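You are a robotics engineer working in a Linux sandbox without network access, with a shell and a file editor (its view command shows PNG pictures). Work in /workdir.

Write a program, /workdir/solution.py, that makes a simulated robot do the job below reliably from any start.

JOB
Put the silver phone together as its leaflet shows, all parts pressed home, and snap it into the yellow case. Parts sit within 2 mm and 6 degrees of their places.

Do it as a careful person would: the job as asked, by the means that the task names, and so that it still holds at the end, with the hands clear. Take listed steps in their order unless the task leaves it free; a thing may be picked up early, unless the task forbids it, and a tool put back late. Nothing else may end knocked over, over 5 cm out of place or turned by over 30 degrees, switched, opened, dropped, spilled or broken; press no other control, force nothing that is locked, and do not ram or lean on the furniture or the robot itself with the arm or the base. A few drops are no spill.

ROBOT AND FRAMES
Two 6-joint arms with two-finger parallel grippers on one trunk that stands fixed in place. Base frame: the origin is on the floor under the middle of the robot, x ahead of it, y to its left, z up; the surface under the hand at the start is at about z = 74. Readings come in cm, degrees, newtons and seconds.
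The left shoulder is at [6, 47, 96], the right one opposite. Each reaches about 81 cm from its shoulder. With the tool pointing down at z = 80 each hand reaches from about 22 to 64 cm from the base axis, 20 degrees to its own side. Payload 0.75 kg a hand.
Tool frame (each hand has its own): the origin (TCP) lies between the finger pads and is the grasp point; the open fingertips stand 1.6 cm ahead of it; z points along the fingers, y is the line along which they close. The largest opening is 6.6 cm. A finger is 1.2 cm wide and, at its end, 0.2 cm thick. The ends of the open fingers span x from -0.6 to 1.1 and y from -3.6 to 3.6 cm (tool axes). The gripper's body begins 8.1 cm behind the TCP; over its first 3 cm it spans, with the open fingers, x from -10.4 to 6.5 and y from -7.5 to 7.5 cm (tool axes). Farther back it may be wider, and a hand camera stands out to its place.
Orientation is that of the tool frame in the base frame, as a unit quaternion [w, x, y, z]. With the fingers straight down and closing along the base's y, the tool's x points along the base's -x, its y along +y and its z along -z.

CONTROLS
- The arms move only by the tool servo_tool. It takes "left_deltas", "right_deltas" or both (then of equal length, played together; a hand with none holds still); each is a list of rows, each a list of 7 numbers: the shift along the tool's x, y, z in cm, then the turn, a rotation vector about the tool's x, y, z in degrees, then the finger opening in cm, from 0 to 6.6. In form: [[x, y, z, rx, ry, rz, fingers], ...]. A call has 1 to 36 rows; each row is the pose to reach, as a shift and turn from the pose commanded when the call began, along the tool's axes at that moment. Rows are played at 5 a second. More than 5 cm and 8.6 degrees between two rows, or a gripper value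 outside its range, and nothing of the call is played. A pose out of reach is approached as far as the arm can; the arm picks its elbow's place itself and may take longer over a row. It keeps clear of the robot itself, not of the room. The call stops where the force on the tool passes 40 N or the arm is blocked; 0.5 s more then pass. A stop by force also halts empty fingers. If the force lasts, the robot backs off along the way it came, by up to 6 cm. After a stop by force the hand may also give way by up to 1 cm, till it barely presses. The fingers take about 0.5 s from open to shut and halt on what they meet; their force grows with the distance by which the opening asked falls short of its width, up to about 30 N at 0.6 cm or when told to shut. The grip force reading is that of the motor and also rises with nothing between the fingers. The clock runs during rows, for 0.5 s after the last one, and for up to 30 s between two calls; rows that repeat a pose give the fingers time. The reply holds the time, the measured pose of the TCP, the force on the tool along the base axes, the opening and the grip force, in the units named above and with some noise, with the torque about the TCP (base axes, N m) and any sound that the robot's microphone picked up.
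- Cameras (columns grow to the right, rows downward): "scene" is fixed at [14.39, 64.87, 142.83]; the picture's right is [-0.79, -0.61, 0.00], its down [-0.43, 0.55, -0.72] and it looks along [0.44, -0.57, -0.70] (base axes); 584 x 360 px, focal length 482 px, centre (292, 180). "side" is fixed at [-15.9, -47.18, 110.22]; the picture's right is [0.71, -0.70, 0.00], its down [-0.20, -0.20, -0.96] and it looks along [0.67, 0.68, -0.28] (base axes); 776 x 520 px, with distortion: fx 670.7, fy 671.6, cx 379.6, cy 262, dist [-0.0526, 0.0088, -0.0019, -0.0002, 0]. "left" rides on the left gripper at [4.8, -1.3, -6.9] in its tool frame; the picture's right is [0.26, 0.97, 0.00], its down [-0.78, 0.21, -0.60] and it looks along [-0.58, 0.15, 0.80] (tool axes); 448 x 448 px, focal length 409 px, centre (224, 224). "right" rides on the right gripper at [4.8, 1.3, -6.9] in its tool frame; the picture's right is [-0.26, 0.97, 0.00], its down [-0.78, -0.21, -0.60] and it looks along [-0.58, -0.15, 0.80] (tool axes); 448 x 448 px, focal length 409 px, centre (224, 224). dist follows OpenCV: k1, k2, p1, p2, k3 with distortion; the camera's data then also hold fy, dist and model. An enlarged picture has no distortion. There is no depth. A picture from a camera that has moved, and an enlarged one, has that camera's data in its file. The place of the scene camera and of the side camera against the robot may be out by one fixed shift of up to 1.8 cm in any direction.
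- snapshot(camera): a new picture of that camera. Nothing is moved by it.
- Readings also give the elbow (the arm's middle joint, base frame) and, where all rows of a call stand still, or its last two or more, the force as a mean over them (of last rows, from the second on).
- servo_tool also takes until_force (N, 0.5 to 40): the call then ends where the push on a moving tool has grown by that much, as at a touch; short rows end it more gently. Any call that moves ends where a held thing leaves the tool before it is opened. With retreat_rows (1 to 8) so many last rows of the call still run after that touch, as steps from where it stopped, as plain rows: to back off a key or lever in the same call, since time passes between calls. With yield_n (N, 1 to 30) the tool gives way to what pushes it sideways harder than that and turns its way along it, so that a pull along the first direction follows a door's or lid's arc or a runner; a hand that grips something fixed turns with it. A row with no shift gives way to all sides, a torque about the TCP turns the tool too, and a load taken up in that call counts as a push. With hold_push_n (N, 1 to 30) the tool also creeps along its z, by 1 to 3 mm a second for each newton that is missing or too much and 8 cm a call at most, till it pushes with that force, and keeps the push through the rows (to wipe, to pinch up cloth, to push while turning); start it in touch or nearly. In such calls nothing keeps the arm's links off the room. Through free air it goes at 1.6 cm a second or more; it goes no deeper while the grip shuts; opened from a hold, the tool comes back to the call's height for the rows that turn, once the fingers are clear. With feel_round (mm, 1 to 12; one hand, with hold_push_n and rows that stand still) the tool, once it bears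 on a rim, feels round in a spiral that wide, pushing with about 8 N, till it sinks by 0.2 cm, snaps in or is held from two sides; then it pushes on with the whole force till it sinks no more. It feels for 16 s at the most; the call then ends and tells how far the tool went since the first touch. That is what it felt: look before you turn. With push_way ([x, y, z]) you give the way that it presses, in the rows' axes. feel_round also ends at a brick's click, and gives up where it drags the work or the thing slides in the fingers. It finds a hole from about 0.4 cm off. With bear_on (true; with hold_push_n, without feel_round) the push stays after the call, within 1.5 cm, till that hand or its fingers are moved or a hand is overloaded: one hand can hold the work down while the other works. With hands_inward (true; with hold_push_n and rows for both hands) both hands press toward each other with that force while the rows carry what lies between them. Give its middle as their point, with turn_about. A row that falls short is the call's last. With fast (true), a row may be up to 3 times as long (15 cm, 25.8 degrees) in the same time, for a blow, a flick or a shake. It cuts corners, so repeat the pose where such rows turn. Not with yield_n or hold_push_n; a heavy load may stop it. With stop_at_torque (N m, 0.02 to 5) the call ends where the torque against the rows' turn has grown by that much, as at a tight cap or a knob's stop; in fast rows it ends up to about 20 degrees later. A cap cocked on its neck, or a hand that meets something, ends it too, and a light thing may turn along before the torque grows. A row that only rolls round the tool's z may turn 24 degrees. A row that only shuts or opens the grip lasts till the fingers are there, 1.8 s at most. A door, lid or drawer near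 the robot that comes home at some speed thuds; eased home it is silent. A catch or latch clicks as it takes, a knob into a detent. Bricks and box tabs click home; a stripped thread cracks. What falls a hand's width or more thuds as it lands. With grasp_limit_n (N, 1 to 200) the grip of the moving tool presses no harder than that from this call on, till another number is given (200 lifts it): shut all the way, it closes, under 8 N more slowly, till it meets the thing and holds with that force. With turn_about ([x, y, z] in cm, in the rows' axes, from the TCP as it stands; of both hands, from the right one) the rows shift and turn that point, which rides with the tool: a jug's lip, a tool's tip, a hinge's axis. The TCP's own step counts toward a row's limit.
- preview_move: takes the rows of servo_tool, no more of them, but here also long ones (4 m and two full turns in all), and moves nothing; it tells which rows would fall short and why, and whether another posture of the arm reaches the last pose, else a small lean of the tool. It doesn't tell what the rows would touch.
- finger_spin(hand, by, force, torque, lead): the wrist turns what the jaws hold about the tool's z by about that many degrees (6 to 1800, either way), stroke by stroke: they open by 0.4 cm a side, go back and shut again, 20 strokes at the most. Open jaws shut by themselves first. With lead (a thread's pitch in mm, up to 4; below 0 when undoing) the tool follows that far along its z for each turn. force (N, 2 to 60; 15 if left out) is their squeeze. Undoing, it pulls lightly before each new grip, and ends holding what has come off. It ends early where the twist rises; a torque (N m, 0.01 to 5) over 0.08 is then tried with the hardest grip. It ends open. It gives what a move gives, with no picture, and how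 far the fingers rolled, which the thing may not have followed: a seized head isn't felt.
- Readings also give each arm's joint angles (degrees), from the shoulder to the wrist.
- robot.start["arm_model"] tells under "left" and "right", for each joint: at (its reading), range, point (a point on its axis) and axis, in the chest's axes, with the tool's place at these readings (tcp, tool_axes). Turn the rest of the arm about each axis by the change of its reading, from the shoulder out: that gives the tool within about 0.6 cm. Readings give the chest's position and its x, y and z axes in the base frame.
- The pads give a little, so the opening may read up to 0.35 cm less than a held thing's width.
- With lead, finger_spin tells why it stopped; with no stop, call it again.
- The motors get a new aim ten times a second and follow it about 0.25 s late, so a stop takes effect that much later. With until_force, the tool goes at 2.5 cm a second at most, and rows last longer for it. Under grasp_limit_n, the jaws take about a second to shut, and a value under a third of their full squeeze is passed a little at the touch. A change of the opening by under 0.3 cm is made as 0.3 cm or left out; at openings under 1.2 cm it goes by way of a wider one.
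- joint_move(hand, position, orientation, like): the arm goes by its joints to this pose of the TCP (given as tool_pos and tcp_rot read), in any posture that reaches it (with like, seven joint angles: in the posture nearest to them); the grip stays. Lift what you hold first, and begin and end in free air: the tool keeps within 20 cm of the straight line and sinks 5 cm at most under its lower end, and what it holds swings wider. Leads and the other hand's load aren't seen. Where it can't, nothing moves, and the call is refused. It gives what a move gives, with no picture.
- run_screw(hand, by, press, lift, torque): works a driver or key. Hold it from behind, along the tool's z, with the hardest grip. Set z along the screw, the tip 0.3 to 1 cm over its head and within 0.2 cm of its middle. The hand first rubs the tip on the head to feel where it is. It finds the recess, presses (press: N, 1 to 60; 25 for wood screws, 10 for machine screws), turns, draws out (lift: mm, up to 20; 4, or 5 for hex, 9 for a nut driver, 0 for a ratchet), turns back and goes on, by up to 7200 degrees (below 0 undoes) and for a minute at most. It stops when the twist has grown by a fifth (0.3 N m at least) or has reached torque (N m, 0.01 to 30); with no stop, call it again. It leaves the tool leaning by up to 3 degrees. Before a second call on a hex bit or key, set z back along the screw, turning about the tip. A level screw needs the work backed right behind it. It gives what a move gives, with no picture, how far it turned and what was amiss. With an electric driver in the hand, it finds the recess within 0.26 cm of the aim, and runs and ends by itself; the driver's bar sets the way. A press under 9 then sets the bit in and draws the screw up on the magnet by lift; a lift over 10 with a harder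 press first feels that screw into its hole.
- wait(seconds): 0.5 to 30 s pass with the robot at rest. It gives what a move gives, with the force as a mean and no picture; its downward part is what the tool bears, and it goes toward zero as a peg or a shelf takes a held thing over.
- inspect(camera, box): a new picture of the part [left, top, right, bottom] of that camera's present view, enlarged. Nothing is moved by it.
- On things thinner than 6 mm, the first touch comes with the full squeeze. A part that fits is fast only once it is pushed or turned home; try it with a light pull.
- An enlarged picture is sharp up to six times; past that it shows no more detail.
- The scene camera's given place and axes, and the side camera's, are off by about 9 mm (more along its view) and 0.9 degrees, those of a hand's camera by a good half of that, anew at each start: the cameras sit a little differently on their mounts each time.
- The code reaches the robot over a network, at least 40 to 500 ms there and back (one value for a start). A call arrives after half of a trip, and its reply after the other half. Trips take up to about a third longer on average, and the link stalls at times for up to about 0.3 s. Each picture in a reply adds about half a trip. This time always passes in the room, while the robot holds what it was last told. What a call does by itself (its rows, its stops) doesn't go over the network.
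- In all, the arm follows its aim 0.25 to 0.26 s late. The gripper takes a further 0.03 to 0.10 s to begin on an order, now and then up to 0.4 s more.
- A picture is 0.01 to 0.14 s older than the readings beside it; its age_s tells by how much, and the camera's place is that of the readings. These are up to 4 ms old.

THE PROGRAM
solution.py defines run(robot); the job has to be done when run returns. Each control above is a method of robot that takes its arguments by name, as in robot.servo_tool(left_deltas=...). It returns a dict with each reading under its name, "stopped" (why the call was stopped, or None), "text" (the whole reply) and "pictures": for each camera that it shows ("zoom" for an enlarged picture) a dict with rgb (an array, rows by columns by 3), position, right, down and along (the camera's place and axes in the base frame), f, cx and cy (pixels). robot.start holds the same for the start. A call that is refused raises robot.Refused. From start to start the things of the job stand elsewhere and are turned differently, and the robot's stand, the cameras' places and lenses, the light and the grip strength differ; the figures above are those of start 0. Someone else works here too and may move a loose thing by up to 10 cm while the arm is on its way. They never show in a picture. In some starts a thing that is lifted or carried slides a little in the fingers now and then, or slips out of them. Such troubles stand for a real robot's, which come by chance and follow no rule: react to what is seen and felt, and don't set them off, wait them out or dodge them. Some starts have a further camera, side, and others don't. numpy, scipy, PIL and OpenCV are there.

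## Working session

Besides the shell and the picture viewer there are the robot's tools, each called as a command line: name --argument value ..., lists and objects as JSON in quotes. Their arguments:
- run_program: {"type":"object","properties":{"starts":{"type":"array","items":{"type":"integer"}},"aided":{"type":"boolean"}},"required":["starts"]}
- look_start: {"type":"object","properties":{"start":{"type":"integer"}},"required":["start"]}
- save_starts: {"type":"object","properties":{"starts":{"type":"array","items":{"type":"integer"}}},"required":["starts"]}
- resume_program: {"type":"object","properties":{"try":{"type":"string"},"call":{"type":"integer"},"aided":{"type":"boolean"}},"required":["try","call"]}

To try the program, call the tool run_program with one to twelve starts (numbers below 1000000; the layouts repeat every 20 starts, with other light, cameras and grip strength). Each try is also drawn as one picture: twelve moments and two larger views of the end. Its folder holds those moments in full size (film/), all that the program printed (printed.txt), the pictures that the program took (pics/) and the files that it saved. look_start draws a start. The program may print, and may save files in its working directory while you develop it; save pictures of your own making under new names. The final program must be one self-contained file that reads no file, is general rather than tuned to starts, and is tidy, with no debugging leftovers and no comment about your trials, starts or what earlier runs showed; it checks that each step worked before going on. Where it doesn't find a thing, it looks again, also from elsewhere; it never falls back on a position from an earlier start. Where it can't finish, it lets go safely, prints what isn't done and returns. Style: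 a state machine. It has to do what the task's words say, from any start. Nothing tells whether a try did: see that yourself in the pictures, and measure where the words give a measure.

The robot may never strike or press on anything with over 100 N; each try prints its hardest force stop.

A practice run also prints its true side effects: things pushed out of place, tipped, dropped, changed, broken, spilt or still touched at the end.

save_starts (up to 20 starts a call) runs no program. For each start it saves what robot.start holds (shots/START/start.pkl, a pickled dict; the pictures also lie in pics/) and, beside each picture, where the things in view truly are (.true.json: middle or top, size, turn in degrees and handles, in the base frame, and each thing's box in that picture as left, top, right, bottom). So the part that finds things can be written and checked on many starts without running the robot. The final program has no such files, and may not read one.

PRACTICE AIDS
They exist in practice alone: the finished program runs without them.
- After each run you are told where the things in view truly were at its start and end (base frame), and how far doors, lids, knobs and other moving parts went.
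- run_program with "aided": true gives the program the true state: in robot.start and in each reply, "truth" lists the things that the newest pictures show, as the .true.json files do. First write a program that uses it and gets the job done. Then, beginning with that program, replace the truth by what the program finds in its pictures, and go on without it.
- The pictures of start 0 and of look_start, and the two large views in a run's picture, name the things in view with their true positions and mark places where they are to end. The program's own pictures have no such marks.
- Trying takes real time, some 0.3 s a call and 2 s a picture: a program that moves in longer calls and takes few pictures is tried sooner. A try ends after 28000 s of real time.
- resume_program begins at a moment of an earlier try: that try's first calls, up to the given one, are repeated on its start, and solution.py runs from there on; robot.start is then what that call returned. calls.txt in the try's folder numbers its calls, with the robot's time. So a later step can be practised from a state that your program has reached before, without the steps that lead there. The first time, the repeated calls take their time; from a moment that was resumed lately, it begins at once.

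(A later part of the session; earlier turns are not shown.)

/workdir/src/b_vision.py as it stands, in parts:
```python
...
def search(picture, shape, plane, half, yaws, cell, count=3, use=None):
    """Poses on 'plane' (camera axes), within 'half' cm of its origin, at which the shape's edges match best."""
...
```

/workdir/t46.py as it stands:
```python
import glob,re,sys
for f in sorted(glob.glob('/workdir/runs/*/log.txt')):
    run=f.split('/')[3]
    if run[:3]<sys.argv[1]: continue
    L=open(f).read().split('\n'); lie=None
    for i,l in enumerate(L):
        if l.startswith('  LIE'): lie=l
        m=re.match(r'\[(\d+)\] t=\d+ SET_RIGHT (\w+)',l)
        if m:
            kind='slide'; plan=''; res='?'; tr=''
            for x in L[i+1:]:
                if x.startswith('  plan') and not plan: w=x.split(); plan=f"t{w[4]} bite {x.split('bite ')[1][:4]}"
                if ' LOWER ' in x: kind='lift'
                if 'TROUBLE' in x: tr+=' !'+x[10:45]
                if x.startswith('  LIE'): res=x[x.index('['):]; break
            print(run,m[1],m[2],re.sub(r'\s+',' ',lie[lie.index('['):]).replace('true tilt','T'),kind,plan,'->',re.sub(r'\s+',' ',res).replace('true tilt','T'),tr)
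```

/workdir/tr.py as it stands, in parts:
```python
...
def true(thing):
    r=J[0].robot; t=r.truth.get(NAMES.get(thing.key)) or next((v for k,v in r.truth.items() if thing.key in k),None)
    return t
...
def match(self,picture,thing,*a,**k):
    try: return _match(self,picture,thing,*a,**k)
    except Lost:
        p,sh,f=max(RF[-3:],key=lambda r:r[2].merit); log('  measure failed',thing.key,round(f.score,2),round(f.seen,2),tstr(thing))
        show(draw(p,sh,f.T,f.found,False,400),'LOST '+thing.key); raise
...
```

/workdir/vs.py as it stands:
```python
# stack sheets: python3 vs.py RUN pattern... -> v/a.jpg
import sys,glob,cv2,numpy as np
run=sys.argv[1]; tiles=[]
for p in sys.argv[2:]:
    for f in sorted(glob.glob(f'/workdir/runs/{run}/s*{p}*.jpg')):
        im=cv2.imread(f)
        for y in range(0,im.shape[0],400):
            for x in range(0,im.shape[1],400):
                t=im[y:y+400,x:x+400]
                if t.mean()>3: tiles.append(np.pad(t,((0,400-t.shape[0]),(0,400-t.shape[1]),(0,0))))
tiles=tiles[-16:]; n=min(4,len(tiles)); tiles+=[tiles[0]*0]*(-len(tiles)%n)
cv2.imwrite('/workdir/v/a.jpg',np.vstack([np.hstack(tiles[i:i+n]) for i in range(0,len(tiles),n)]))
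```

```bash
cd /workdir; python3 t46.py 066; for s in 61; do awk '/MISS on purpose earpiece/{f=1} f' runs/066_start$s/log.txt | head -120 | cut -c1-210; done
```

```text
066_start60 489 earpiece [ 0.1 0.01 0.2 0.42 -6.26 0.09] T 22 slide  -> [ 0.11 -0.02 0.2 -0.32 -7.05 -2.27] T 22 
066_start60 516 earpiece [ 0.11 -0.02 0.2 -0.32 -7.05 -2.27] T 22 slide  -> [ 0.11 -0.01 0.2 -0.46 -7.31 -1.99] T 21 
066_start60 547 earpiece [ 0.11 -0.01 0.2 -0.46 -7.31 -1.99] T 21 slide  -> [ 0.13 -0.01 0.13 0.5 -10.39 -4.51] T 21 
066_start60 576 earpiece [ 0.13 -0.01 0.13 0.5 -10.39 -4.51] T 21 slide t0 bite 0.28 -> [ 0.13 -0.01 0.13 0.14 -10.71 -4.38] T 11  !the phone isn't where it was
066_start60 612 earpiece [ 0.13 -0.01 0.13 0.14 -10.71 -4.38] T 11 slide t0 bite 0.28 -> ? 
066_start61 236 earpiece [-0.19 0.01 0.21 2.11 7.45 -0.87] T 8 slide  -> [-0.19 0.01 0.21 2.24 7.33 -0.9 ] T 8 
066_start61 266 earpiece [-0.19 0.01 0.21 2.24 7.33 -0.9 ] T 8 slide  -> [-0.18 0.01 0.21 2.44 6.51 -0.83] T 7 
066_start61 313 earpiece [-0.18 0.01 0.21 2.44 6.51 -0.83] T 7 slide  -> [-0.19 0.01 0.21 2.24 7.2 -0.9 ] T 7 
066_start61 340 earpiece [-0.19 0.01 0.21 2.24 7.2 -0.9 ] T 7 lift t0 bite 0.25 -> ?  !the phone isn't where it was !the left arm can't reach that far !stopped in row 4 (left hand): the h !the fingers missed the earpiece !there is no way to move the earpiec !the fingers missed the earpiece !the fingers missed the earpiece !the fingers can't get beside the ea !the earpiece isn't where it was
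066_start64 210 earpiece [-0.01 -0.16 0.12 -6.99 -0.54 -2.83] T 7 slide t-90 bite 0.12 -> [ 0. -0.16 0.13 -7.01 -0.81 -0.2 ] T 7  !stopped in row 1 (left hand): the h
066_start64 239 earpiece [ 0. -0.16 0.13 -7.01 -0.81 -0.2 ] T 7 slide  -> [ 0.02 -0.16 0.12 -6.15 -1.69 1.56] T 7 
066_start64 261 earpiece [ 0.02 -0.16 0.12 -6.15 -1.69 1.56] T 7 slide t-90 bite 0.19 -> [ 0.02 -0.16 0.12 -6.12 -1.78 1.62] T 7  !the fingers can't get beside the ea
066_start64 302 earpiece [ 0.02 -0.16 0.12 -6.12 -1.78 1.62] T 7 slide  -> [ 0.01 -0.16 0.12 -6.03 -1.72 1.41] T 7 
066_start64 328 earpiece [ 0.01 -0.16 0.12 -6.03 -1.72 1.41] T 7 lift t90 bite 0.18 -> ?  !the phone isn't where it was !the phone is nowhere to be seen !the phone is nowhere to be seen
066_start67 224 earpiece [-0.13 0.02 0.21 2.98 9.2 -3.21] T 12 slide  -> [-0.15 0.01 0.21 3.11 9.34 -2.32] T 12 
066_start67 247 earpiece [-0.15 0.01 0.21 3.11 9.34 -2.32] T 12 slide  -> [-0.15 0.01 0.22 3. 8.95 -2.05] T 11 
066_start67 272 earpiece [-0.15 0.01 0.22 3. 8.95 -2.05] T 11 slide  -> [-0.15 0.01 0.21 2.95 8.61 -2.23] T 11 
066_start67 300 earpiece [-0.15 0.01 0.21 2.95 8.61 -2.23] T 11 lift t180 bite 0.20 -> ?  !the phone isn't where it was !the phone is nowhere to be seen !the phone is nowhere to be seen
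066_start72 181 earpiece [-0.01 -0.15 0.18 -4.35 -0.77 -1.69] T 4 slide  -> [-0. -0.14 0.19 -4.53 1.61 0.39] T 5 
066_start72 212 earpiece [-0. -0.14 0.19 -4.53 1.61 0.39] T 5 slide  -> [ 0.01 -0.14 0.19 -3.55 -0.77 0.64] T 4 
066_start72 248 earpiece [ 0.01 -0.14 0.19 -3.55 -0.77 0.64] T 4 slide  -> [-0.01 -0.14 0.19 -4.19 1.55 -0.08] T 4 
066_start72 276 earpiece [-0.01 -0.14 0.19 -4.19 1.55 -0.08] T 4 lift t90 bite 0.25 -> [ 0. -0.04 0.12 -3.84 0.12 -1.01] T 9  !the phone isn't where it was !the left arm can't reach that far !the left arm can't reach that far
066_start72 414 earpiece [ 0.04 -0.02 0.08 0.49 -8.06 -0.34] T 3 slide t90 bite 0.22 -> [ 0.02 -0.03 0.08 -0.3 -7.23 -0.7 ] T 3  !the fingers can't get beside the ea
066_start72 445 earpiece [ 0.02 -0.03 0.08 -0.3 -7.23 -0.7 ] T 3 slide t0 bite 0.22 -> [ 0.04 -0.03 0.07 -0.4 -8.68 -0.62] T 3  !the fingers can't get beside the ea
066_start72 479 earpiece [ 0.04 -0.03 0.07 -0.4 -8.68 -0.62] T 3 slide t90 bite 0.21 -> [ 0.02 -0.03 0.07 -0.44 -6.59 -0.49] T 3  !the fingers can't get beside the ea
066_start72 512 earpiece [ 0.02 -0.03 0.07 -0.44 -6.59 -0.49] T 3 slide t0 bite 0.22 -> [ 0.05 -0.03 0.07 -0.47 -8.79 -0.61] T 3  !the fingers can't get beside the ea
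066_start72 544 earpiece [ 0.05 -0.03 0.07 -0.47 -8.79 -0.61] T 3 slide t90 bite 0.21 -> ?  !the fingers can't get beside the ea
066_start73 496 screen [-0.03 0.06 0.13 0.12 -0.08 -2.95] T 0 slide  -> [ 0.04 -0.08 0.12 0.04 -0.01 -0.42] T 0 
  MISS on purpose earpiece [-0.14  0.    0.  ]
  [229] ease 6 calls [-0.05  0.12 -0.2   0.18] -> [-0.04  0.   -0.01 -0.24] 0.041478609024935054
[231] t=408 CHECK earpiece
  [233] see frame s0.90 v0.59 (31.52,3.19,74.06) yaw -96.2 tilt 0.1 moved [-0.03 -0.01  0.01 -0.07  0.03  0.21] true [31.0, 3.0] z[74.0, 74.6] yaw -97.0 tilt 0
  [233] see earpiece s0.93 v1.00 (30.86,8.62,74.36) yaw -97.0 tilt 7.3 moved [-0.17  0.    0.07  2.48  7.02 -0.79] true [30.4, 8.4] z[74.2, 74.8] yaw -97.0 tilt 8
  [236] see frame s0.99 v0.30 (31.52,3.17,74.07) yaw -96.3 tilt 0.1 moved [ 0.01  0.    0.02  0.11  0.15 -0.09] true [31.0, 3.0] z[74.0, 74.6] yaw -97.0 tilt 0
  [236] see earpiece s0.98 v1.00 (30.87,8.62,74.38) yaw -97.0 tilt 8.2 moved [ 0.   -0.   -0.02 -0.76  0.77  0.02] true [30.4, 8.4] z[74.2, 74.8] yaw -97.0 tilt 8
  FUSED [-0.18  0.01  0.2   2.34  6.93 -0.83] [-0.19  0.01  0.2   1.6   7.91 -0.71] => [-0.19  0.01  0.21  2.11  7.45 -0.87] true [30.4, 8.4] z[74.2, 74.8] yaw -97.0 tilt 8
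  LIE earpiece [-0.19  0.01  0.21  2.11  7.45 -0.87] true tilt 8
[236] t=419 SET_RIGHT earpiece
[236] t=419 GRASP earpiece
  [239] see frame s0.93 v0.90 (31.52,3.18,74.07) yaw -96.2 tilt 0.1 moved [-0.01 -0.    0.02  0.04 -0.02  0.05] true [31.0, 3.0] z[74.0, 74.6] yaw -97.0 tilt 0
  [241] see frame s0.91 v0.66 (31.49,3.20,74.07) yaw -96.2 tilt 0.1 moved [-0.02 -0.03  0.02 -0.05 -0.05 -0.03] true [31.0, 3.0] z[74.0, 74.6] yaw -97.0 tilt 0
  [250] ease 8 calls [-0.05 -0.   -0.26 -0.15] -> [-0.03 -0.03 -0.03  0.16] 0.0008457606080298774
  [251] ease 1 calls [-0.03 -0.03 -0.57  0.16] -> [-0.   -0.01  0.01 -0.19] 0.007794821572858268
  [252] follow frame s0.90 v0.61 [ 0.03  0.   -0.02 -0.04  0.04  0.02]
[252] t=449 SLIDE earpiece
  [259] ease 6 calls [-0.05 -0.24 -0.02 -0.96] -> [ 0.01 -0.02 -0.04  0.02] -0.015898237645927793
[261] t=465 CHECK earpiece
  [263] see frame s0.89 v0.58 (31.46,3.04,74.08) yaw -94.9 tilt 0.1 moved [ 0.16 -0.02  0.03 -0.09  0.03  1.36] true [31.0, 2.9] z[74.0, 74.6] yaw -95.0 tilt 0
  [263] see earpiece s0.93 v1.00 (30.68,8.44,74.37) yaw -95.7 tilt 7.1 moved [-0.2   0.02  0.1   2.5   6.7  -0.88] true [30.2, 8.3] z[74.2, 74.8] yaw -96.0 tilt 8
  [266] see frame s0.99 v0.30 (31.46,3.02,74.08) yaw -94.9 tilt 0.1 moved [0.05 0.   0.03 0.02 0.11 0.05] true [31.0, 2.9] z[74.0, 74.6] yaw -95.0 tilt 0
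  [266] see earpiece s0.96 v1.00 (30.68,8.45,74.39) yaw -95.7 tilt 8.1 moved [-0.06 -0.   -0.03 -0.62  0.85 -0.06] true [30.2, 8.3] z[74.2, 74.8] yaw -96.0 tilt 8
  FUSED [-0.17  0.01  0.19  2.42  6.7  -0.88] [-0.19  0.01  0.2   1.78  7.8  -0.75] => [-0.19  0.01  0.21  2.24  7.33 -0.9 ] true [30.2, 8.3] z[74.2, 74.8] yaw -96.0 tilt 8
  LIE earpiece [-0.19  0.01  0.21  2.24  7.33 -0.9 ] true tilt 8
[266] t=476 SET_RIGHT earpiece
[266] t=476 GRASP earpiece
  [268] see frame s0.98 v0.31 (31.46,3.02,74.07) yaw -94.8 tilt 0.3 moved [ 0.01  0.    0.02 -0.29 -0.01  0.12] true [31.0, 2.9] z[74.0, 74.6] yaw -95.0 tilt 0
  [270] see frame s0.98 v0.26 (31.45,3.02,74.06) yaw -94.8 tilt 0.3 moved [ 0.01 -0.01  0.   -0.29  0.01  0.05] true [31.0, 2.9] z[74.0, 74.6] yaw -95.0 tilt 0
  [291] ease 20 calls [-0.06 -0.02 -0.25 -0.05] -> [ 0.09 -0.04  0.02 -0.06] inf
  [295] ease 4 calls [ 0.09 -0.04 -0.52 -0.06] -> [-0.02  0.04 -0.02 -0.09] -0.0035910063800486114
  [296] follow frame s0.98 v0.22 [ 0.02 -0.01  0.01 -0.17  0.    0.07]
[296] t=526 SLIDE earpiece
  [306] ease 9 calls [-0.   -0.13 -0.02 -0.9 ] -> [-0.01 -0.01 -0.03  0.15] 0.012797801579651491
[308] t=547 CHECK earpiece
  [310] see frame s0.99 v0.28 (31.43,2.85,74.06) yaw -93.5 tilt 0.3 moved [ 0.17 -0.01  0.   -0.21  0.13  1.37] true [31.0, 2.7] z[74.0, 74.6] yaw -94.0 tilt 0
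  [310] see earpiece s0.94 v1.00 (30.50,8.26,74.37) yaw -93.9 tilt 6.9 moved [-0.22  0.01  0.08  1.17  6.74 -0.43] true [30.1, 8.1] z[74.2, 74.8] yaw -95.0 tilt 7
  [313] see frame s0.91 v0.72 (31.42,2.87,74.07) yaw -93.5 tilt 0.1 moved [ 0.03 -0.    0.01  0.11 -0.01  0.17] true [31.0, 2.7] z[74.0, 74.6] yaw -94.0 tilt 0
  [313] see earpiece s0.92 v1.00 (30.51,8.27,74.40) yaw -94.2 tilt 6.7 moved [-0.05  0.02  0.01  1.77 -0.86 -0.31] true [30.1, 8.1] z[74.2, 74.8] yaw -95.0 tilt 7
  FUSED [-0.19 -0.    0.19  0.72  6.75 -0.37] [-0.19  0.02  0.23  2.61  6.24 -0.75] => [-0.18  0.01  0.21  2.44  6.51 -0.83] true [30.1, 8.1] z[74.2, 74.8] yaw -95.0 tilt 7
  LIE earpiece [-0.18  0.01  0.21  2.44  6.51 -0.83] true tilt 7
[313] t=556 SET_RIGHT earpiece
[313] t=556 GRASP earpiece
  [315] see frame s0.95 v0.88 (31.43,2.87,74.07) yaw -93.5 tilt 0.1 moved [ 0.    0.01  0.02  0.06 -0.03  0.02] true [31.0, 2.7] z[74.0, 74.6] yaw -94.0 tilt 0
  [317] see frame s0.82 v0.55 (31.42,2.87,74.06) yaw -93.5 tilt 0.1 moved [ 0.01 -0.01  0.   -0.03 -0.05 -0.  ] true [31.0, 2.7] z[74.0, 74.6] yaw -94.0 tilt 0
  [323] ease 5 calls [-0.   -0.11 -0.14  0.12] -> [-0.    0.03  0.07 -0.05] 0.08211664961451959
  [325] ease 2 calls [-0.    0.03 -0.43 -0.05] -> [-0.04  0.   -0.04 -0.08] -0.043362459840665224
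  [326] follow frame s0.86 v0.33 [-0.01  0.   -0.02 -0.21  0.1  -0.03]
[326] t=576 SLIDE earpiece
  [332] ease 5 calls [-0.07 -0.22  0.   -0.65] -> [ 0.04 -0.02 -0.05 -0.08] 0.014134911732398336
[334] t=590 CHECK earpiece
  [337] see frame s0.90 v0.59 (31.35,2.68,74.08) yaw -92.7 tilt 0.1 moved [ 0.2  -0.06  0.03 -0.06  0.03  0.76] true [30.9, 2.5] z[74.0, 74.6] yaw -93.0 tilt 0
  [337] see earpiece s0.93 v1.00 (30.36,8.06,74.38) yaw -93.8 tilt 6.8 moved [-0.16  0.01  0.12  2.06  6.49 -1.04] true [29.9, 7.9] z[74.2, 74.8] yaw -94.0 tilt 7
  [340] see frame s0.99 v0.31 (31.35,2.64,74.12) yaw -92.6 tilt 0.5 moved [ 0.09 -0.01  0.06 -0.36 -0.21  0.13] true [30.9, 2.5] z[74.0, 74.6] yaw -93.0 tilt 0
  [340] see earpiece s0.95 v1.00 (30.37,8.04,74.41) yaw -93.6 tilt 7.8 moved [-0.06  0.02 -0.04  0.59  0.98  0.06] true [29.9, 7.9] z[74.2, 74.8] yaw -94.0 tilt 7
  FUSED [-0.17  0.01  0.19  1.83  6.54 -1.09] [-0.19  0.02  0.2   2.49  7.76 -0.95] => [-0.19  0.01  0.21  2.24  7.2  -0.9 ] true [29.9, 7.9] z[74.2, 74.8] yaw -94.0 tilt 7
  LIE earpiece [-0.19  0.01  0.21  2.24  7.2  -0.9 ] true tilt 7
[340] t=602 SET_RIGHT earpiece
[340] t=602 CHOOSE earpiece
  plan earpiece left turn 0 at [-0.   -0.    0.15] lean -12 room 0.3 bite 0.25 cost 4.35 seat cpu 0.1
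[340] t=602 GRASP earpiece
  [343] see frame s0.93 v0.87 (31.32,2.65,74.08) yaw -92.7 tilt 0.0 moved [ 0.02 -0.03  0.02  0.01 -0.   -0.07] true [30.9, 2.5] z[74.0, 74.6] yaw -93.0 tilt 0
  [345] see frame s0.91 v0.67 (31.30,2.65,74.06) yaw -92.8 tilt 0.1 moved [ 0.01 -0.03 -0.   -0.05 -0.05 -0.02] true [30.9, 2.5] z[74.0, 74.6] yaw -93.0 tilt 0
  [359] ease 13 calls [-0.05 -0.08 -0.22 -0.18] -> [0.   0.03 0.03 0.13] 0.031241384727138666
  [361] ease 2 calls [ 0.    0.03 -0.47  0.13] -> [-0.02 -0.06 -0.01 -0.05] -0.0071555049431140105
  [362] follow frame s0.89 v0.64 [-0.09 -0.04  0.01 -0.01 -0.01  0.15]
  [364] clasp left width 2.10 opening 2.03 force 8.8
  [367] held s0.93 v0.92 moved [ 0.06  0.01 -0.03  0.1  -0.5  -0.27] opening 2.03 (30.21,8.42,77.35) yaw -93.9 tilt 7.4 true [29.8, 8.3] z[77.2, 77.8] yaw -94.0 tilt 8
[367] t=648 LOWER earpiece
  measure failed frame 0.15 0.6 true [31.0, 2.6] z[76.8, 79.1] yaw -92.0 tilt 7
  TROUBLE the phone isn't where it was
[369] t=650 BACK_OFF earpiece
[369] t=650 LOWER earpiece
  [410] heard: thud
  [424] see frame s0.91 v0.46 (31.27,35.33,74.08) yaw 0.7 tilt 0.5 moved [-32.64  -1.62   0.04  -0.31   0.43  93.43] true [31.1, 35.0] z[74.0, 74.6] yaw 0.0 tilt 0
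  [426] see frame s0.93 v0.55 (31.27,35.21,73.98) yaw 0.4 tilt 0.1 moved [-0.02 -0.13 -0.03 -0.04  0.08 -0.21] true [31.1, 35.0] z[74.0, 74.6] yaw 0.0 tilt 0
  [428] held s1.00 v0.92 moved [-0.   -0.   -0.   -0.08  0.4   0.06] opening 2.03 (26.28,33.91,77.62) yaw 0.6 tilt 0.4 true [26.0, 33.8] z[77.6, 78.0] yaw 0.0 tilt 0
  TROUBLE the left arm can't reach that far
[428] t=738 BACK_OFF earpiece
[428] t=738 LOWER earpiece
  [429] stopped: stopped in row 4 (left hand): the held thing left the tool; the commanded pose is now the measured one
  TROUBLE stopped in row 4 (left hand): the held thing left the tool; the commanded pose is now the measured one
[429] t=742 BACK_OFF earpiece
[431] t=744 CHOOSE earpiece
  [652] see earpiece s0.84 v1.00 (50.36,-8.44,75.42) yaw -1.9 tilt 8.4 moved [ 20.9  -42.79  -2.16  -7.33  -4.28  -2.49] true [30.9, 33.5] z[74.1, 74.5] yaw 80.0 tilt 180
  plan earpiece right turn 90 at [-0.   -0.    0.16] lean -12 room 1.4 bite 0.27 cost 3.22 seat cpu 31.9
[652] t=979 GRASP earpiece
  [654] see earpiece s0.88 v1.00 (50.78,-8.01,75.55) yaw -1.5 tilt 13.8 moved [ 0.42  0.43  0.16 -5.4  -1.27  0.49] true [30.9, 33.5] z[74.1, 74.5] yaw 80.0 tilt 180
  [656] see earpiece s0.86 v1.00 (50.79,-7.88,75.45) yaw -2.0 tilt 14.9 moved [-0.    0.15 -0.07 -1.07 -0.41 -0.43] true [30.9, 33.5] z[74.1, 74.5] yaw 80.0 tilt 180
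  [656] ease 0 calls [-0.09  0.33 -0.01  0.11] -> [-0.09  0.33 -0.01  0.11] -0.014902444402679293
  [659] ease 2 calls [-0.    0.17  0.2  -0.22] -> [ 0.03  0.11  0.02 -0.08] 0.2004333227482391
  [660] follow earpiece s0.79 v1.00 [-0.06  0.04 -0.05 -0.27 -0.28 -0.7 ]
  [662] clasp right width 1.40 opening 0.0 force 0.0
  TROUBLE the fingers missed the earpiece
[662] t=999 BACK_OFF earpiece
[664] t=1002 CHOOSE earpiece
  [735] see earpiece s0.66 v1.00 (66.40,-2.02,74.83) yaw 6.3 tilt 3.6 moved [15.17  6.66 -0.87 12.8   8.77  9.33] true [30.9, 33.5] z[74.1, 74.5] yaw 80.0 tilt 180
  TROUBLE there is no way to move the earpiece
[735] t=1098 BACK_OFF earpiece
[735] t=1098 CHOOSE earpiece
  [738] see frame s0.97 v1.00 (31.23,35.38,74.10) yaw 0.6 tilt 0.2 moved [-0.05  0.14  0.1   0.01  0.19  0.16] true [31.1, 35.0] z[74.0, 74.6] yaw 0.0 tilt 0
  [868] see earpiece s0.82 v1.00 (51.03,-6.54,73.60) yaw 91.4 tilt 5.4 moved [-15.67  -2.77  -2.23  -6.16   0.07  84.83] true [30.9, 33.5] z[74.1, 74.5] yaw 80.0 tilt 180
  plan earpiece right turn 0 at [-0.   -0.    0.36] lean -22 room 0.3 bite 0.12 cost 13.39 seat cpu 18.1
[868] t=1300 GRASP earpiece
  [870] see earpiece s0.80 v1.00 (50.98,-6.75,73.74) yaw 91.7 tilt 2.6 moved [-0.19  0.06 -0.27  0.5  -2.77  0.4 ] true [30.9, 33.5] z[74.1, 74.5] yaw 80.0 tilt 180
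  [872] see earpiece s0.93 v0.89 (50.95,-6.62,73.84) yaw 90.1 tilt 6.7 moved [ 0.14  0.03 -0.15 -1.44  3.94 -1.61] true [30.9, 33.5] z[74.1, 74.5] yaw 80.0 tilt 180
  [876] ease 3 calls [-0.15  0.25  0.07 -0.42] -> [-0.03 -0.    0.   -0.11] 0.07118479173723813
  [888] ease 12 calls [-0.03 -0.   -0.37 -0.11] -> [-0.07  0.01 -0.13  0.01] inf
  [889] follow earpiece s0.71 v0.88 [-0.08  0.02  0.    1.13 -4.73 -0.  ]
  [901] ease 12 calls [-0.09 -0.1  -0.11  0.43] -> [ 0.05 -0.01 -0.13 -0.28] inf
  [902] see earpiece s0.93 v0.81 (51.16,-6.76,73.95) yaw 89.8 tilt 8.0 moved [-0.13 -0.21 -0.07  1.36  1.54 -0.17] true [30.9, 33.5] z[74.1, 74.5] yaw 80.0 tilt 180
  [902] follow earpiece s0.47 v1.00 [-0.06 -0.24  0.09  0.2   6.26 -0.26]
  [910] ease 8 calls [ 0.28 -0.03 -0.04  0.11] -> [ 0.06 -0.02 -0.03  0.23] 0.000737247187032608
  [911] follow earpiece s0.81 v1.00 [-0.04 -0.    0.02  0.13 -3.55  0.23]
  [913] clasp right width 2.10 opening 0.0 force 25.4
  TROUBLE the fingers missed the earpiece
[913] t=1378 BACK_OFF earpiece
[915] t=1381 CHOOSE earpiece
  [1034] see earpiece s0.96 v0.57 (50.20,-7.79,76.33) yaw -87.9 tilt 4.5 moved [  -1.2     0.86    2.29   11.63    5.8  -177.34] true [30.9, 33.5] z[74.1, 74.5] yaw 80.0 tilt 180
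  plan earpiece right turn 90 at [-0.   -0.    0.16] lean -12 room 1.4 bite 0.27 cost 2.77 seat cpu 16.6
```

```bash
cd /workdir && python3 t46.py 040 | grep -v "^066" | grep -E "earpiece|motor|speaker" | cut -c1-190; cat ld.py
```

```text
049_start1 405 speaker [ -3.46 -2.53 0.01 0.4 -0.19 107.44] T 0 lift t0 bite 0.29 -> [ 0.02 -0.04 0.01 -0.23 0.21 -0.04] T 0 
049_start7 349 motor [-0.03 0.06 0.15 3.57 1.38 -0.08] T 1 slide t0 bite 0.24 -> [-0.03 0.02 0.15 -2.31 1.7 0.01] T 1 
053_start19 364 motor [ 0.59 0.21 0.42 -21.94 -3.17 155.58] T 16 lift t0 bite 0.26 -> [-0.01 -0.04 0.16 -6.08 -3.5 -1.4 ] T 5 
053_start3 370 motor [ 0.06 -0.02 0.17 1.48 -0.68 -0.33] T 1 slide t0 bite 0.26 -> [ 0.05 -0.05 0.18 -2.17 0.08 -0.31] T 0 
060_start52 338 motor [-0.01 0.17 0.16 15.85 2.32 1.51] T 15 slide t0 bite 0.19 -> [-0. 0.14 0.16 9.46 2.27 0.61] T 14 
060_start52 361 motor [-0. 0.14 0.16 9.46 2.27 0.61] T 14 slide t180 bite 0.19 -> [-0. 0.18 0.17 16.55 2.81 0.41] T 14  !the fingers can't get beside the vi
060_start52 382 motor [-0. 0.18 0.17 16.55 2.81 0.41] T 14 slide t0 bite 0.20 -> [ 0.02 0.11 0.32 8.03 -16.88 4.1 ] T 12  !stopped in row 3 (left hand): the h
060_start52 404 motor [ 0.02 0.11 0.32 8.03 -16.88 4.1 ] T 12 slide t180 bite 0.29 -> [ 0.01 0.1 0.35 7.42 -17.05 3.71] T 12  !the fingers missed the vibration mo
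060_start52 427 motor [ 0.01 0.1 0.35 7.42 -17.05 3.71] T 12 slide t0 bite 0.27 -> [ 0.01 0.11 0.31 24.02 10.9 -173.48] T 12  !stopped in row 5 (left hand): the h
060_start52 459 motor [ 0.01 0.11 0.31 24.02 10.9 -173.48] T 12 slide  -> ? 
# landings: python3 ld.py 'glob'
import glob,re,sys
for d in sorted(glob.glob('/workdir/runs/'+sys.argv[1]+'_start*')):
    st=None; key=None; fm=''; rows=[]; last=''; turn=''
    for l in open(d+'/log.txt'):
        m=re.match(r'\[\d+\] t=\d+ (\w+) (\w+)',l)
        if m: prev,st,key=st,m[1],m[2]
        m=re.match(r'  plan (\w+) (\w+) turn (\S+)',l)
        if m: turn=m[2][0]+m[3]
        if st=='LOWER' and ' ease ' in l: last=re.sub(r'\s+',' ',l.split('->')[1].split(']')[0][2:]).strip()
        m=re.search(r'see (\w+) s(\S+) .* moved \[(.*)\] true.*tilt (\S+)',l)
        if m and st=='CHECK':
            v=[float(x) for x in m[3].split()]
            if m[1]!=key: fm=f'{v[0]:.2f},{v[1]:.2f}'
            elif len(sys.argv)<3 or key in sys.argv[2:]:
                if prev=='LOWER': rows.append(f'\n  {key[:4]} {turn} base {fm} off {v[0]:.2f},{v[1]:.2f},{v[2]+.15:.2f} t{m[4]}')
                else: rows.append(f' => {v[0]:.2f},{v[1]:.2f},{v[2]+.03:.2f} ({v[3]:.0f},{v[4]:.0f}) t{m[4]}')
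                fm=''
    print(d.split('/')[-1],''.join(rows))
```

```bash
cd /workdir && python3 vs.py 066_start61 0231_check 0236_grasp 0367_lower && cp v/a.jpg v/b.jpg; ls runs/066_start60 | grep check_earp | head -3; ls runs/066_start72 | grep check_earp | head -2
```

```text
s0484_check_earpiece.jpg
s0510_check_earpiece.jpg
s0541_check_earpiece.jpg
s0176_check_earpiece.jpg
s0206_check_earpiece.jpg
```

```bash
cd /workdir && python3 - <<'P'
import glob,re
for d in sorted(glob.glob('runs/060_start*')+glob.glob('runs/066_start73')+glob.glob('runs/053_start*')):
    out=[];st=None
    for l in open(d+'/log.txt'):
        m=re.match(r'\[\d+\] t=\d+ (\w+) (\w+)',l)
        if m: st,key=m[1],m[2]
        if st=='CHECK' and key in('earpiece','motor','speaker'):
            m=re.search(r'FUSED.*=> \[(.*?)\] true.*z\[(.*?)\].*tilt (\S+)',l)
            if m: v=[float(x) for x in m[1].split()]; out.append(f'{key[:3]} {v[0]:.2f},{v[1]:.2f},{v[2]:.2f} z{m[2].replace(" ","").replace("74","")} t{m[3]}')
        if st=='PRESS' and key in('earpiece','motor','speaker') and 'bear' in l: out.append('P'+l.split('low')[1].split()[0])
    print(d[5:],' | '.join(out))
P
awk '/MISS on purpose earpiece/{f=1} f' runs/066_start72/log.txt | head -4 | cut -c1-200; awk '/MISS on purpose earpiece/{f=1} f' runs/066_start60/log.txt | head -30 | cut -c1-200; grep -c MISS runs/066_start73/log.txt;  grep -A3 MISS runs/066_start73/log.txt | cut -c1-150
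```

```text
053_start14 ear 0.00,0.02,0.16 z.2,.6 t0 | P-0.01 | ear -0.02,0.00,0.01 z.1,.5 t0 | mot 0.02,0.02,0.01 z.1,.5 t1 | P-0.02 | mot 0.03,0.04,0.00 z.1,.5 t0 | spe -0.01,-0.02,0.19 z.3,.7 t0 | P-0.06 | spe 0.02,-0.04,0.01 z.1,.5 t0
053_start15 ear -0.01,-0.02,0.02 z.1,.5 t2 | P-0.02 | ear -0.01,-0.01,0.03 z.1,.5 t0
053_start17 ear -0.03,-0.01,0.16 z.2,.7 t3 | P-0.00 | ear -0.04,-0.01,0.01 z.1,.5 t1 | mot 0.00,0.01,0.08 z.2,.6 t0 | P0.02 | mot -0.00,-0.01,0.01 z.1,.5 t0 | spe 0.00,-0.05,0.18 z.2,.7 t2 | P0.06 | spe 0.00,-0.05,0.09 z.1,.7 t6 | P-0.06 | spe 0.01,-0.04,0.01 z.1,.5 t0
053_start18 ear -0.02,0.02,0.14 z.2,.6 t0 | P0.02 | ear -0.04,0.01,0.01 z.1,.5 t0 | mot -0.03,0.02,0.00 z.1,.5 t1 | P-0.00 | mot -0.03,-0.01,0.00 z.1,.5 t0 | spe -0.00,-0.03,0.02 z.1,.5 t0 | P-0.01 | spe 0.00,-0.03,0.00 z.1,.5 t0
053_start19 ear 0.02,-0.03,0.19 z.3,.7 t1 | P-0.01 | ear 0.01,-0.02,0.01 z.1,.5 t0 | mot 0.59,0.21,0.42 z.2,75.1 t16 | mot -0.01,-0.04,0.16 z.2,.7 t5 | P0.00 | mot -0.00,-0.03,0.01 z.1,.5 t0 | spe 0.01,-0.02,0.01 z.1,.5 t0 | P-0.03 | spe 0.02,-0.02,0.00 z.1,.5 t0
053_start24 ear -0.00,-0.00,0.03 z.1,.5 t0 | P-0.07 | ear -0.01,-0.01,0.01 z.1,.5 t0 | mot -0.02,0.01,0.11 z.2,.6 t5 | P-0.01 | mot -0.02,0.01,0.00 z.1,.5 t0 | spe 0.03,-0.03,0.16 z.2,.7 t2 | P-0.02 | spe 0.01,0.00,0.01 z.1,.5 t0
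053_start3 ear 0.00,-0.02,0.05 z.1,.5 t0 | P-0.03 | ear -0.00,-0.02,0.01 z.1,.5 t0 | mot 0.06,-0.02,0.17 z.3,.7 t1 | mot 0.05,-0.05,0.18 z.3,.7 t0 | P-0.06 | mot 0.04,-0.01,0.01 z.1,.5 t0 | spe -0.00,-0.04,0.01 z.1,.5 t0 | P-0.08 | spe 0.03,-0.04,0.01 z.1,.5 t0
053_start8 ear 0.01,0.01,0.14 z.1,.7 t5 | P-0.03 | ear 0.01,0.02,0.01 z.1,.5 t0 | mot -0.01,0.00,0.09 z.1,.7 t10 | P0.02 | mot -0.01,-0.02,-0.01 z.1,.5 t0 | spe 0.01,0.04,0.17 z.3,.7 t1 | P0.01 | spe 0.04,0.01,-0.01 z.1,.5 t0
060_start40 ear -0.00,-0.00,0.11 z.1,.7 t5 | P-0.07 | ear -0.00,-0.01,0.01 z.1,.5 t0
060_start41 ear 0.00,0.02,0.02 z.1,.5 t0 | P-0.01 | ear 0.00,0.02,0.02 z.1,.5 t0 | mot 0.02,-0.02,0.01 z.1,.5 t1 | P-0.05 | mot 0.03,0.02,0.01 z.1,.5 t0 | spe -0.01,0.02,0.01 z.1,.5 t0 | P-0.04 | spe -0.01,0.02,0.01 z.1,.5 t0
060_start43 ear -0.04,0.00,0.15 z.2,.7 t4 | P-0.03 | ear -0.04,-0.03,0.01 z.1,.5 t0 | mot -0.05,-0.01,0.12 z.1,.7 t6 | P-0.05 | mot 0.01,0.01,0.02 z.1,.5 t1 | spe 0.02,0.01,0.01 z.1,.5 t0 | P-0.02 | spe 0.03,0.01,0.01 z.1,.5 t0
060_start44 ear -0.04,0.00,0.16 z.2,.7 t4 | P-0.04 | ear -0.04,-0.00,0.01 z.1,.5 t0 | mot 0.02,0.04,0.09 z.1,.6 t8 | P-0.06 | mot 0.03,0.04,0.01 z.1,.5 t0 | spe 0.00,0.02,0.15 z.2,.7 t3 | P-0.03 | spe -0.01,-0.00,0.01 z.1,.5 t0
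060_start46 ear -0.02,0.00,0.13 z.2,.6 t1 | P0.05 | ear -0.03,-0.00,0.02 z.1,.5 t0 | mot 0.02,-0.02,0.00 z.1,.5 t0 | P-0.12 | mot 0.02,0.02,0.00 z.1,.5 t0 | spe -0.01,0.01,0.01 z.1,.5 t0 | P-0.08 | spe 0.03,0.04,0.01 z.1,.5 t0
060_start49 ear -0.00,-0.03,0.17 z.2,.7 t1 | P-0.06 | ear -0.03,-0.02,0.01 z.1,.5 t0 | mot -0.03,-0.01,0.12 z.1,.7 t6 | P-0.07 | mot 0.01,0.01,0.04 z.1,.5 t1 | spe 0.01,-0.02,0.17 z.1,.8 t9 | P-0.06 | spe 0.02,-0.02,0.01 z.1,.5 t0
060_start50 ear 0.00,0.00,0.16 z.2,.7 t1 | P-0.08 | ear -0.02,-0.01,0.01 z.1,.5 t0 | mot -0.00,-0.03,0.19 z.3,.7 t1 | P0.01 | mot 0.01,-0.04,0.01 z.1,.5 t0 | spe -0.00,0.01,0.08 z.1,.7 t6 | P-0.02 | spe 0.02,0.01,0.01 z.1,.5 t0
060_start52 ear 0.02,0.01,0.10 z.2,.6 t0 | P-0.12 | ear -0.01,0.00,0.01 z.1,.5 t0 | mot -0.01,0.17,0.16 z.1,.8 t15 | mot -0.00,0.14,0.16 z.1,.8 t14 | mot -0.00,0.18,0.17 z.1,.8 t14 | mot 0.02,0.11,0.32 z.1,.8 t12 | mot 0.01,0.10,0.35 z.1,.8 t12 | mot 0.01,0.11,0.31 z.1,.8 t12
066_start73 ear 0.04,-0.03,0.16 z.2,.7 t3 | P-0.05 | ear -0.02,-0.01,0.01 z.1,.5 t0 | mot -0.02,0.01,0.13 z.1,.8 t9 | P-0.04 | mot 0.02,-0.00,-0.00 z.1,.5 t0 | spe 0.01,-0.02,0.16 z.1,.8 t9 | P-0.08 | spe 0.03,-0.02,0.01 z.1,.5 t0
  MISS on purpose earpiece [-0.   -0.17  0.  ]
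  [174] ease 9 calls [-0.18 -0.09 -0.3  -0.09] -> [ 0.   -0.03 -0.02 -0.09] 0.08273835833337273
[176] t=248 CHECK earpiece
  [178] see frame s0.85 v0.56 (31.34,7.32,74.04) yaw -90.9 tilt 0.3 moved [-0.01 -0.1   0.02 -0.01  0.33  0.66] true [32.7, 7.5] z[74.0, 74.6] yaw -91.0 tilt 0
  MISS on purpose earpiece [-0.12 -0.12  0.  ]
  [205] ease 10 calls [-0.18  0.12 -0.19 -0.08] -> [-0.06 -0.01 -0.08  0.07] inf
  [206] held s0.92 v0.94 moved [-0.01 -0.    0.01 -0.34  0.06 -0.17] opening 2.03 (28.39,5.15,74.58) yaw -86.6 tilt 0.3 true [28.5, 5.0] z[74.5, 74.9] yaw -86.0 tilt 0
  [206] follow frame s0.84 v0.22 [ 0.01 -0.01  0.01  0.01 -0.01  0.08]
  [216] ease 10 calls [ 0.06 -0.15 -0.08 -0.17] -> [-0.02  0.06  0.02  0.06] inf
  [217] held s0.95 v0.94 moved [ 0.    0.    0.    0.14 -0.01 -0.08] opening 2.03 (28.47,4.94,74.48) yaw -86.5 tilt 0.8 true [28.6, 4.8] z[74.4, 74.8] yaw -86.0 tilt 1
  [217] see frame s0.84 v0.22 (30.04,-0.17,74.27) yaw -86.5 tilt 0.5 moved [ 0.12  0.01  0.22  0.06 -0.53  0.16] true [30.1, -0.3] z[74.1, 74.9] yaw -86.0 tilt 0
  [217] follow frame s0.30 v0.24 [ 0.11  0.01  0.21 -0.05 -0.45 -0.  ]
  [222] ease 5 calls [ 0.   -0.04  0.18 -0.02] -> [ 0.02 -0.02  0.01 -0.01] 0.18422304796112599
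  [223] held s0.97 v0.94 moved [-0.    0.   -0.    0.12  0.1   0.07] opening 2.03 (28.46,4.92,74.66) yaw -86.4 tilt 0.9 true [28.5, 4.8] z[74.6, 75.0] yaw -86.0 tilt 0
  [223] follow frame s0.86 v0.21 [ 0.02 -0.03  0.15 -0.21  0.07  0.19]
  [225] ease 2 calls [-0.03 -0.04  0.17 -0.13] -> [-0.01  0.01  0.05 -0.1 ] 0.16684500448609185
  [226] held s0.98 v0.94 moved [-0.01 -0.    0.01 -0.27  0.04 -0.14] opening 2.03 (28.43,4.87,74.78) yaw -86.5 tilt 0.6 true [28.5, 4.7] z[74.7, 75.1] yaw -86.0 tilt 0
  [226] follow frame s0.84 v0.21 [ 0.04 -0.03 -0.06 -0.08  1.9   0.01]
  [236] ease 10 calls [-0.03 -0.04  0.15 -0.24] -> [ 0.    0.01 -0.01 -0.03] inf
  [237] held s0.98 v0.94 moved [-0.   -0.    0.01 -0.23  0.25 -0.13] opening 2.03 (28.40,4.82,74.95) yaw -86.4 tilt 0.5 true [28.5, 4.7] z[74.8, 75.3] yaw -86.0 tilt 1
  [237] follow frame s0.82 v0.22 [ 0.03 -0.01  0.04  0.25  1.22  0.14]
  [240] ease 3 calls [-0.02 -0.04  0.13 -0.29] -> [ 0.   -0.01  0.    0.05] 0.13061908538718114
  TROUBLE the earpiece won't come to rest over its seat
[240] t=357 BACK_OFF earpiece
[241] t=359 LOWER earpiece
  measure failed frame 0.17 0.5 true [30.0, -0.3] z[76.8, 77.9] yaw -86.0 tilt 2
  TROUBLE the phone isn't where it was
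[243] t=360 BACK_OFF earpiece
[243] t=360 LOWER earpiece
  TROUBLE the phone is nowhere to be seen
[433] t=630 BACK_OFF earpiece
[433] t=630 PUT_BACK earpiece
[440] t=649 CHOOSE earpiece
  [481] see frame s0.76 v0.46 (41.11,36.77,75.49) yaw 20.3 tilt 19.7 moved [-36.17  13.33   1.56 -11.92 -18.71 105.64] true [40.9, 36.7] z[74.2, 77.2] yaw 21.0 tilt 20
5
  MISS on purpose earpiece [ 0.14 -0.14  0.  ]
  [218] ease 10 calls [-0.05 -0.34 -0.2   0.04] -> [ 0.07 -0.12 -0.07  0.04] inf
  [219] held s0.97 v0.93 moved [ 0.   -0.    0.   -0.19  0.3  -0.07] opening 2.04 (30.10,-1.42,74.55) yaw -75.1 tilt 0.2 true [30.3, -1.4] z[74.5, 74.
  [219] follow frame s0.89 v0.26 [ 0.03  0.01  0.01  0.05 -0.01  0.04]
--
  MISS on purpose camera [-0.18  0.    0.  ]
  [267] ease 2 calls [-0.15  0.28 -0.51  0.28] -> [ 0.02 -0.01 -0.07 -0.07] -0.06703200431668677
[269] t=413 CHECK camera
  [271] see frame s0.81 v0.44 (32.76,-5.92,74.04) yaw -74.6 tilt 0.3 moved [-0.08  0.    0.02  0.08  0.29  0.3 ] true [32.9, -5.9] z[74.0, 74.6] yaw -
--
  MISS on purpose motor [-0.09  0.09  0.  ]
  [366] ease 5 calls [ 0.02  0.08 -0.13  0.25] -> [-0.    0.04 -0.01 -0.07] 0.016745791925089293
[368] t=568 CHECK motor
  [370] see frame s0.91 v0.25 (32.85,-5.99,74.01) yaw -74.9 tilt 0.1 moved [ 0.    0.01 -0.02  0.07 -0.04  0.1 ] true [33.0, -5.9] z[74.0, 74.6] yaw -
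--
  MISS on purpose speaker [-0.09 -0.09  0.  ]
  [413] ease 7 calls [-0.01  0.07 -0.12 -0.09] -> [ 0.02 -0.01 -0.   -0.08] 0.016388303096022128
[415] t=641 CHECK speaker
  [417] see frame s0.89 v0.29 (32.85,-5.96,74.04) yaw -75.1 tilt 0.2 moved [-0.01  0.04  0.02 -0.25  0.16 -0.03] true [32.9, -6.0] z[74.0, 74.6] yaw -
--
  MISS on purpose battery [-0.12 -0.12  0.  ]
  [454] ease 3 calls [-0.24  0.   -0.31  0.1 ] -> [ 0.03  0.04  0.06 -0.01] 0.09660775169967906
[456] t=706 CHECK battery
  [458] see frame s0.83 v0.74 (32.57,-5.92,74.02) yaw -76.0 tilt 0.8 moved [-0.25 -0.17 -0.    0.77  0.2  -0.74] true [32.7, -5.9] z[74.0, 74.6] yaw -
```

```bash
cd /workdir && for s in 60 61 64 67 72; do echo == $s; awk '/LOWER earpiece/{c++} c>=2' runs/066_start$s/log.txt | grep -E "^\[|heard|measure failed|see frame|held" | head -12 | cut -c1-190; done; for s in 61 64 67 72; do n=$(grep -m1 "thud" runs/066_start$s/log.txt | sed 's/.*\[\([0-9]*\)\].*/\1/'); echo $s $n; [ -n "$n" ] && grep "^$n " runs/066_start$s/calls.txt; done
```

```text
== 60
[241] t=359 LOWER earpiece
  measure failed frame 0.17 0.5 true [30.0, -0.3] z[76.8, 77.9] yaw -86.0 tilt 2
[243] t=360 BACK_OFF earpiece
[243] t=360 LOWER earpiece
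[433] t=630 BACK_OFF earpiece
[433] t=630 PUT_BACK earpiece
[440] t=649 CHOOSE earpiece
  [481] see frame s0.76 v0.46 (41.11,36.77,75.49) yaw 20.3 tilt 19.7 moved [-36.17  13.33   1.56 -11.92 -18.71 105.64] true [40.9, 36.7] z[74.2, 77.2] yaw 21.0 tilt 20
[484] t=713 CHECK earpiece
  [486] see frame s0.80 v0.43 (40.98,36.72,75.41) yaw 20.2 tilt 19.7 moved [-0.14  0.02 -0.07  0.    0.25 -0.13] true [40.9, 36.7] z[74.2, 77.2] yaw 21.0 tilt 20
  [489] see frame s0.82 v0.44 (41.02,36.74,75.37) yaw 20.1 tilt 20.0 moved [ 0.05  0.02 -0.04 -0.32 -0.32 -0.07] true [40.9, 36.7] z[74.2, 77.2] yaw 21.0 tilt 20
[489] t=725 SET_RIGHT earpiece
== 61
[367] t=648 LOWER earpiece
  measure failed frame 0.15 0.6 true [31.0, 2.6] z[76.8, 79.1] yaw -92.0 tilt 7
[369] t=650 BACK_OFF earpiece
[369] t=650 LOWER earpiece
  [410] heard: thud
  [424] see frame s0.91 v0.46 (31.27,35.33,74.08) yaw 0.7 tilt 0.5 moved [-32.64  -1.62   0.04  -0.31   0.43  93.43] true [31.1, 35.0] z[74.0, 74.6] yaw 0.0 tilt 0
  [426] see frame s0.93 v0.55 (31.27,35.21,73.98) yaw 0.4 tilt 0.1 moved [-0.02 -0.13 -0.03 -0.04  0.08 -0.21] true [31.1, 35.0] z[74.0, 74.6] yaw 0.0 tilt 0
  [428] held s1.00 v0.92 moved [-0.   -0.   -0.   -0.08  0.4   0.06] opening 2.03 (26.28,33.91,77.62) yaw 0.6 tilt 0.4 true [26.0, 33.8] z[77.6, 78.0] yaw 0.0 tilt 0
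[428] t=738 BACK_OFF earpiece
[428] t=738 LOWER earpiece
  [429] stopped: stopped in row 4 (left hand): the held thing left the tool; the commanded pose is now the measured one
  TROUBLE stopped in row 4 (left hand): the held thing left the tool; the commanded pose is now the measured one
== 64
[360] t=534 LOWER earpiece
  measure failed frame 0.13 0.39 true [34.0, -3.6] z[77.0, 78.5] yaw -87.0 tilt 7
[362] t=536 BACK_OFF earpiece
[362] t=536 LOWER earpiece
[458] t=666 BACK_OFF earpiece
[458] t=666 LOWER earpiece
  [538] heard: thud
[555] t=795 BACK_OFF earpiece
[555] t=795 PUT_BACK earpiece
[562] t=816 CHOOSE earpiece
[562] t=816 FINISH earpiece
== 67
[320] t=462 LOWER earpiece
  measure failed frame 0.15 0.44 true [35.5, -6.5] z[77.1, 80.5] yaw -77.0 tilt 11
[322] t=464 BACK_OFF earpiece
[322] t=464 LOWER earpiece
[464] t=640 BACK_OFF earpiece
[464] t=640 LOWER earpiece
  [466] heard: thud
[598] t=815 BACK_OFF earpiece
[598] t=815 PUT_BACK earpiece
[606] t=836 CHOOSE earpiece
[606] t=836 FINISH earpiece
== 72
[300] t=428 LOWER earpiece
  measure failed frame 0.17 0.25 true [33.4, 5.1] z[76.5, 78.4] yaw -92.0 tilt 6
[302] t=430 BACK_OFF earpiece
[302] t=430 LOWER earpiece
  [332] heard: thud
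  [334] see frame s0.85 v0.78 (21.60,20.99,74.90) yaw -134.3 tilt 3.8 moved [-12.77 -10.62   0.87   0.68   3.87 -42.14] true [22.9, 21.2] z[74.3, 76.1] yaw -134.0 tilt 5
  [336] see frame s0.81 v0.27 (21.62,21.01,74.90) yaw -133.7 tilt 4.6 moved [-0.03  0.    0.   -1.46  0.27  0.56] true [22.9, 21.2] z[74.3, 76.1] yaw -134.0 tilt 5
[336] t=476 BACK_OFF earpiece
[336] t=476 LOWER earpiece
  [338] see frame s0.81 v0.25 (21.62,20.97,74.90) yaw -133.6 tilt 4.8 moved [ 0.02  0.03 -0.    0.13  0.27  0.07] true [22.9, 21.2] z[74.3, 76.1] yaw -134.0 tilt 5
[338] t=478 BACK_OFF earpiece
[338] t=478 PUT_BACK earpiece
61 410
410 713.1 s servo_tool
64 538
538 772.6 s servo_tool
67 466
466 647.4 s servo_tool
72 332
332 471.7 s servo_tool
```

```bash
cd /workdir && ls start0/pics runs/00[1-5]* | head -40
```

```text
runs/002_start1:
pics

runs/003_start0:
calls.txt
film
film.png
l0.png
l1.png
l2.png
l3.png
pics
printed.txt
solution.py
z0.png
z1.png
z2.png
z3.png
z4.png

runs/004_start0:
calls.txt
film
film.png
out.pkl
pics
printed.txt
solution.py

runs/005_start5:
calls.txt
film
film.png
pics
printed.txt
solution.py

start0/pics:
000_left.json
000_left.png
```

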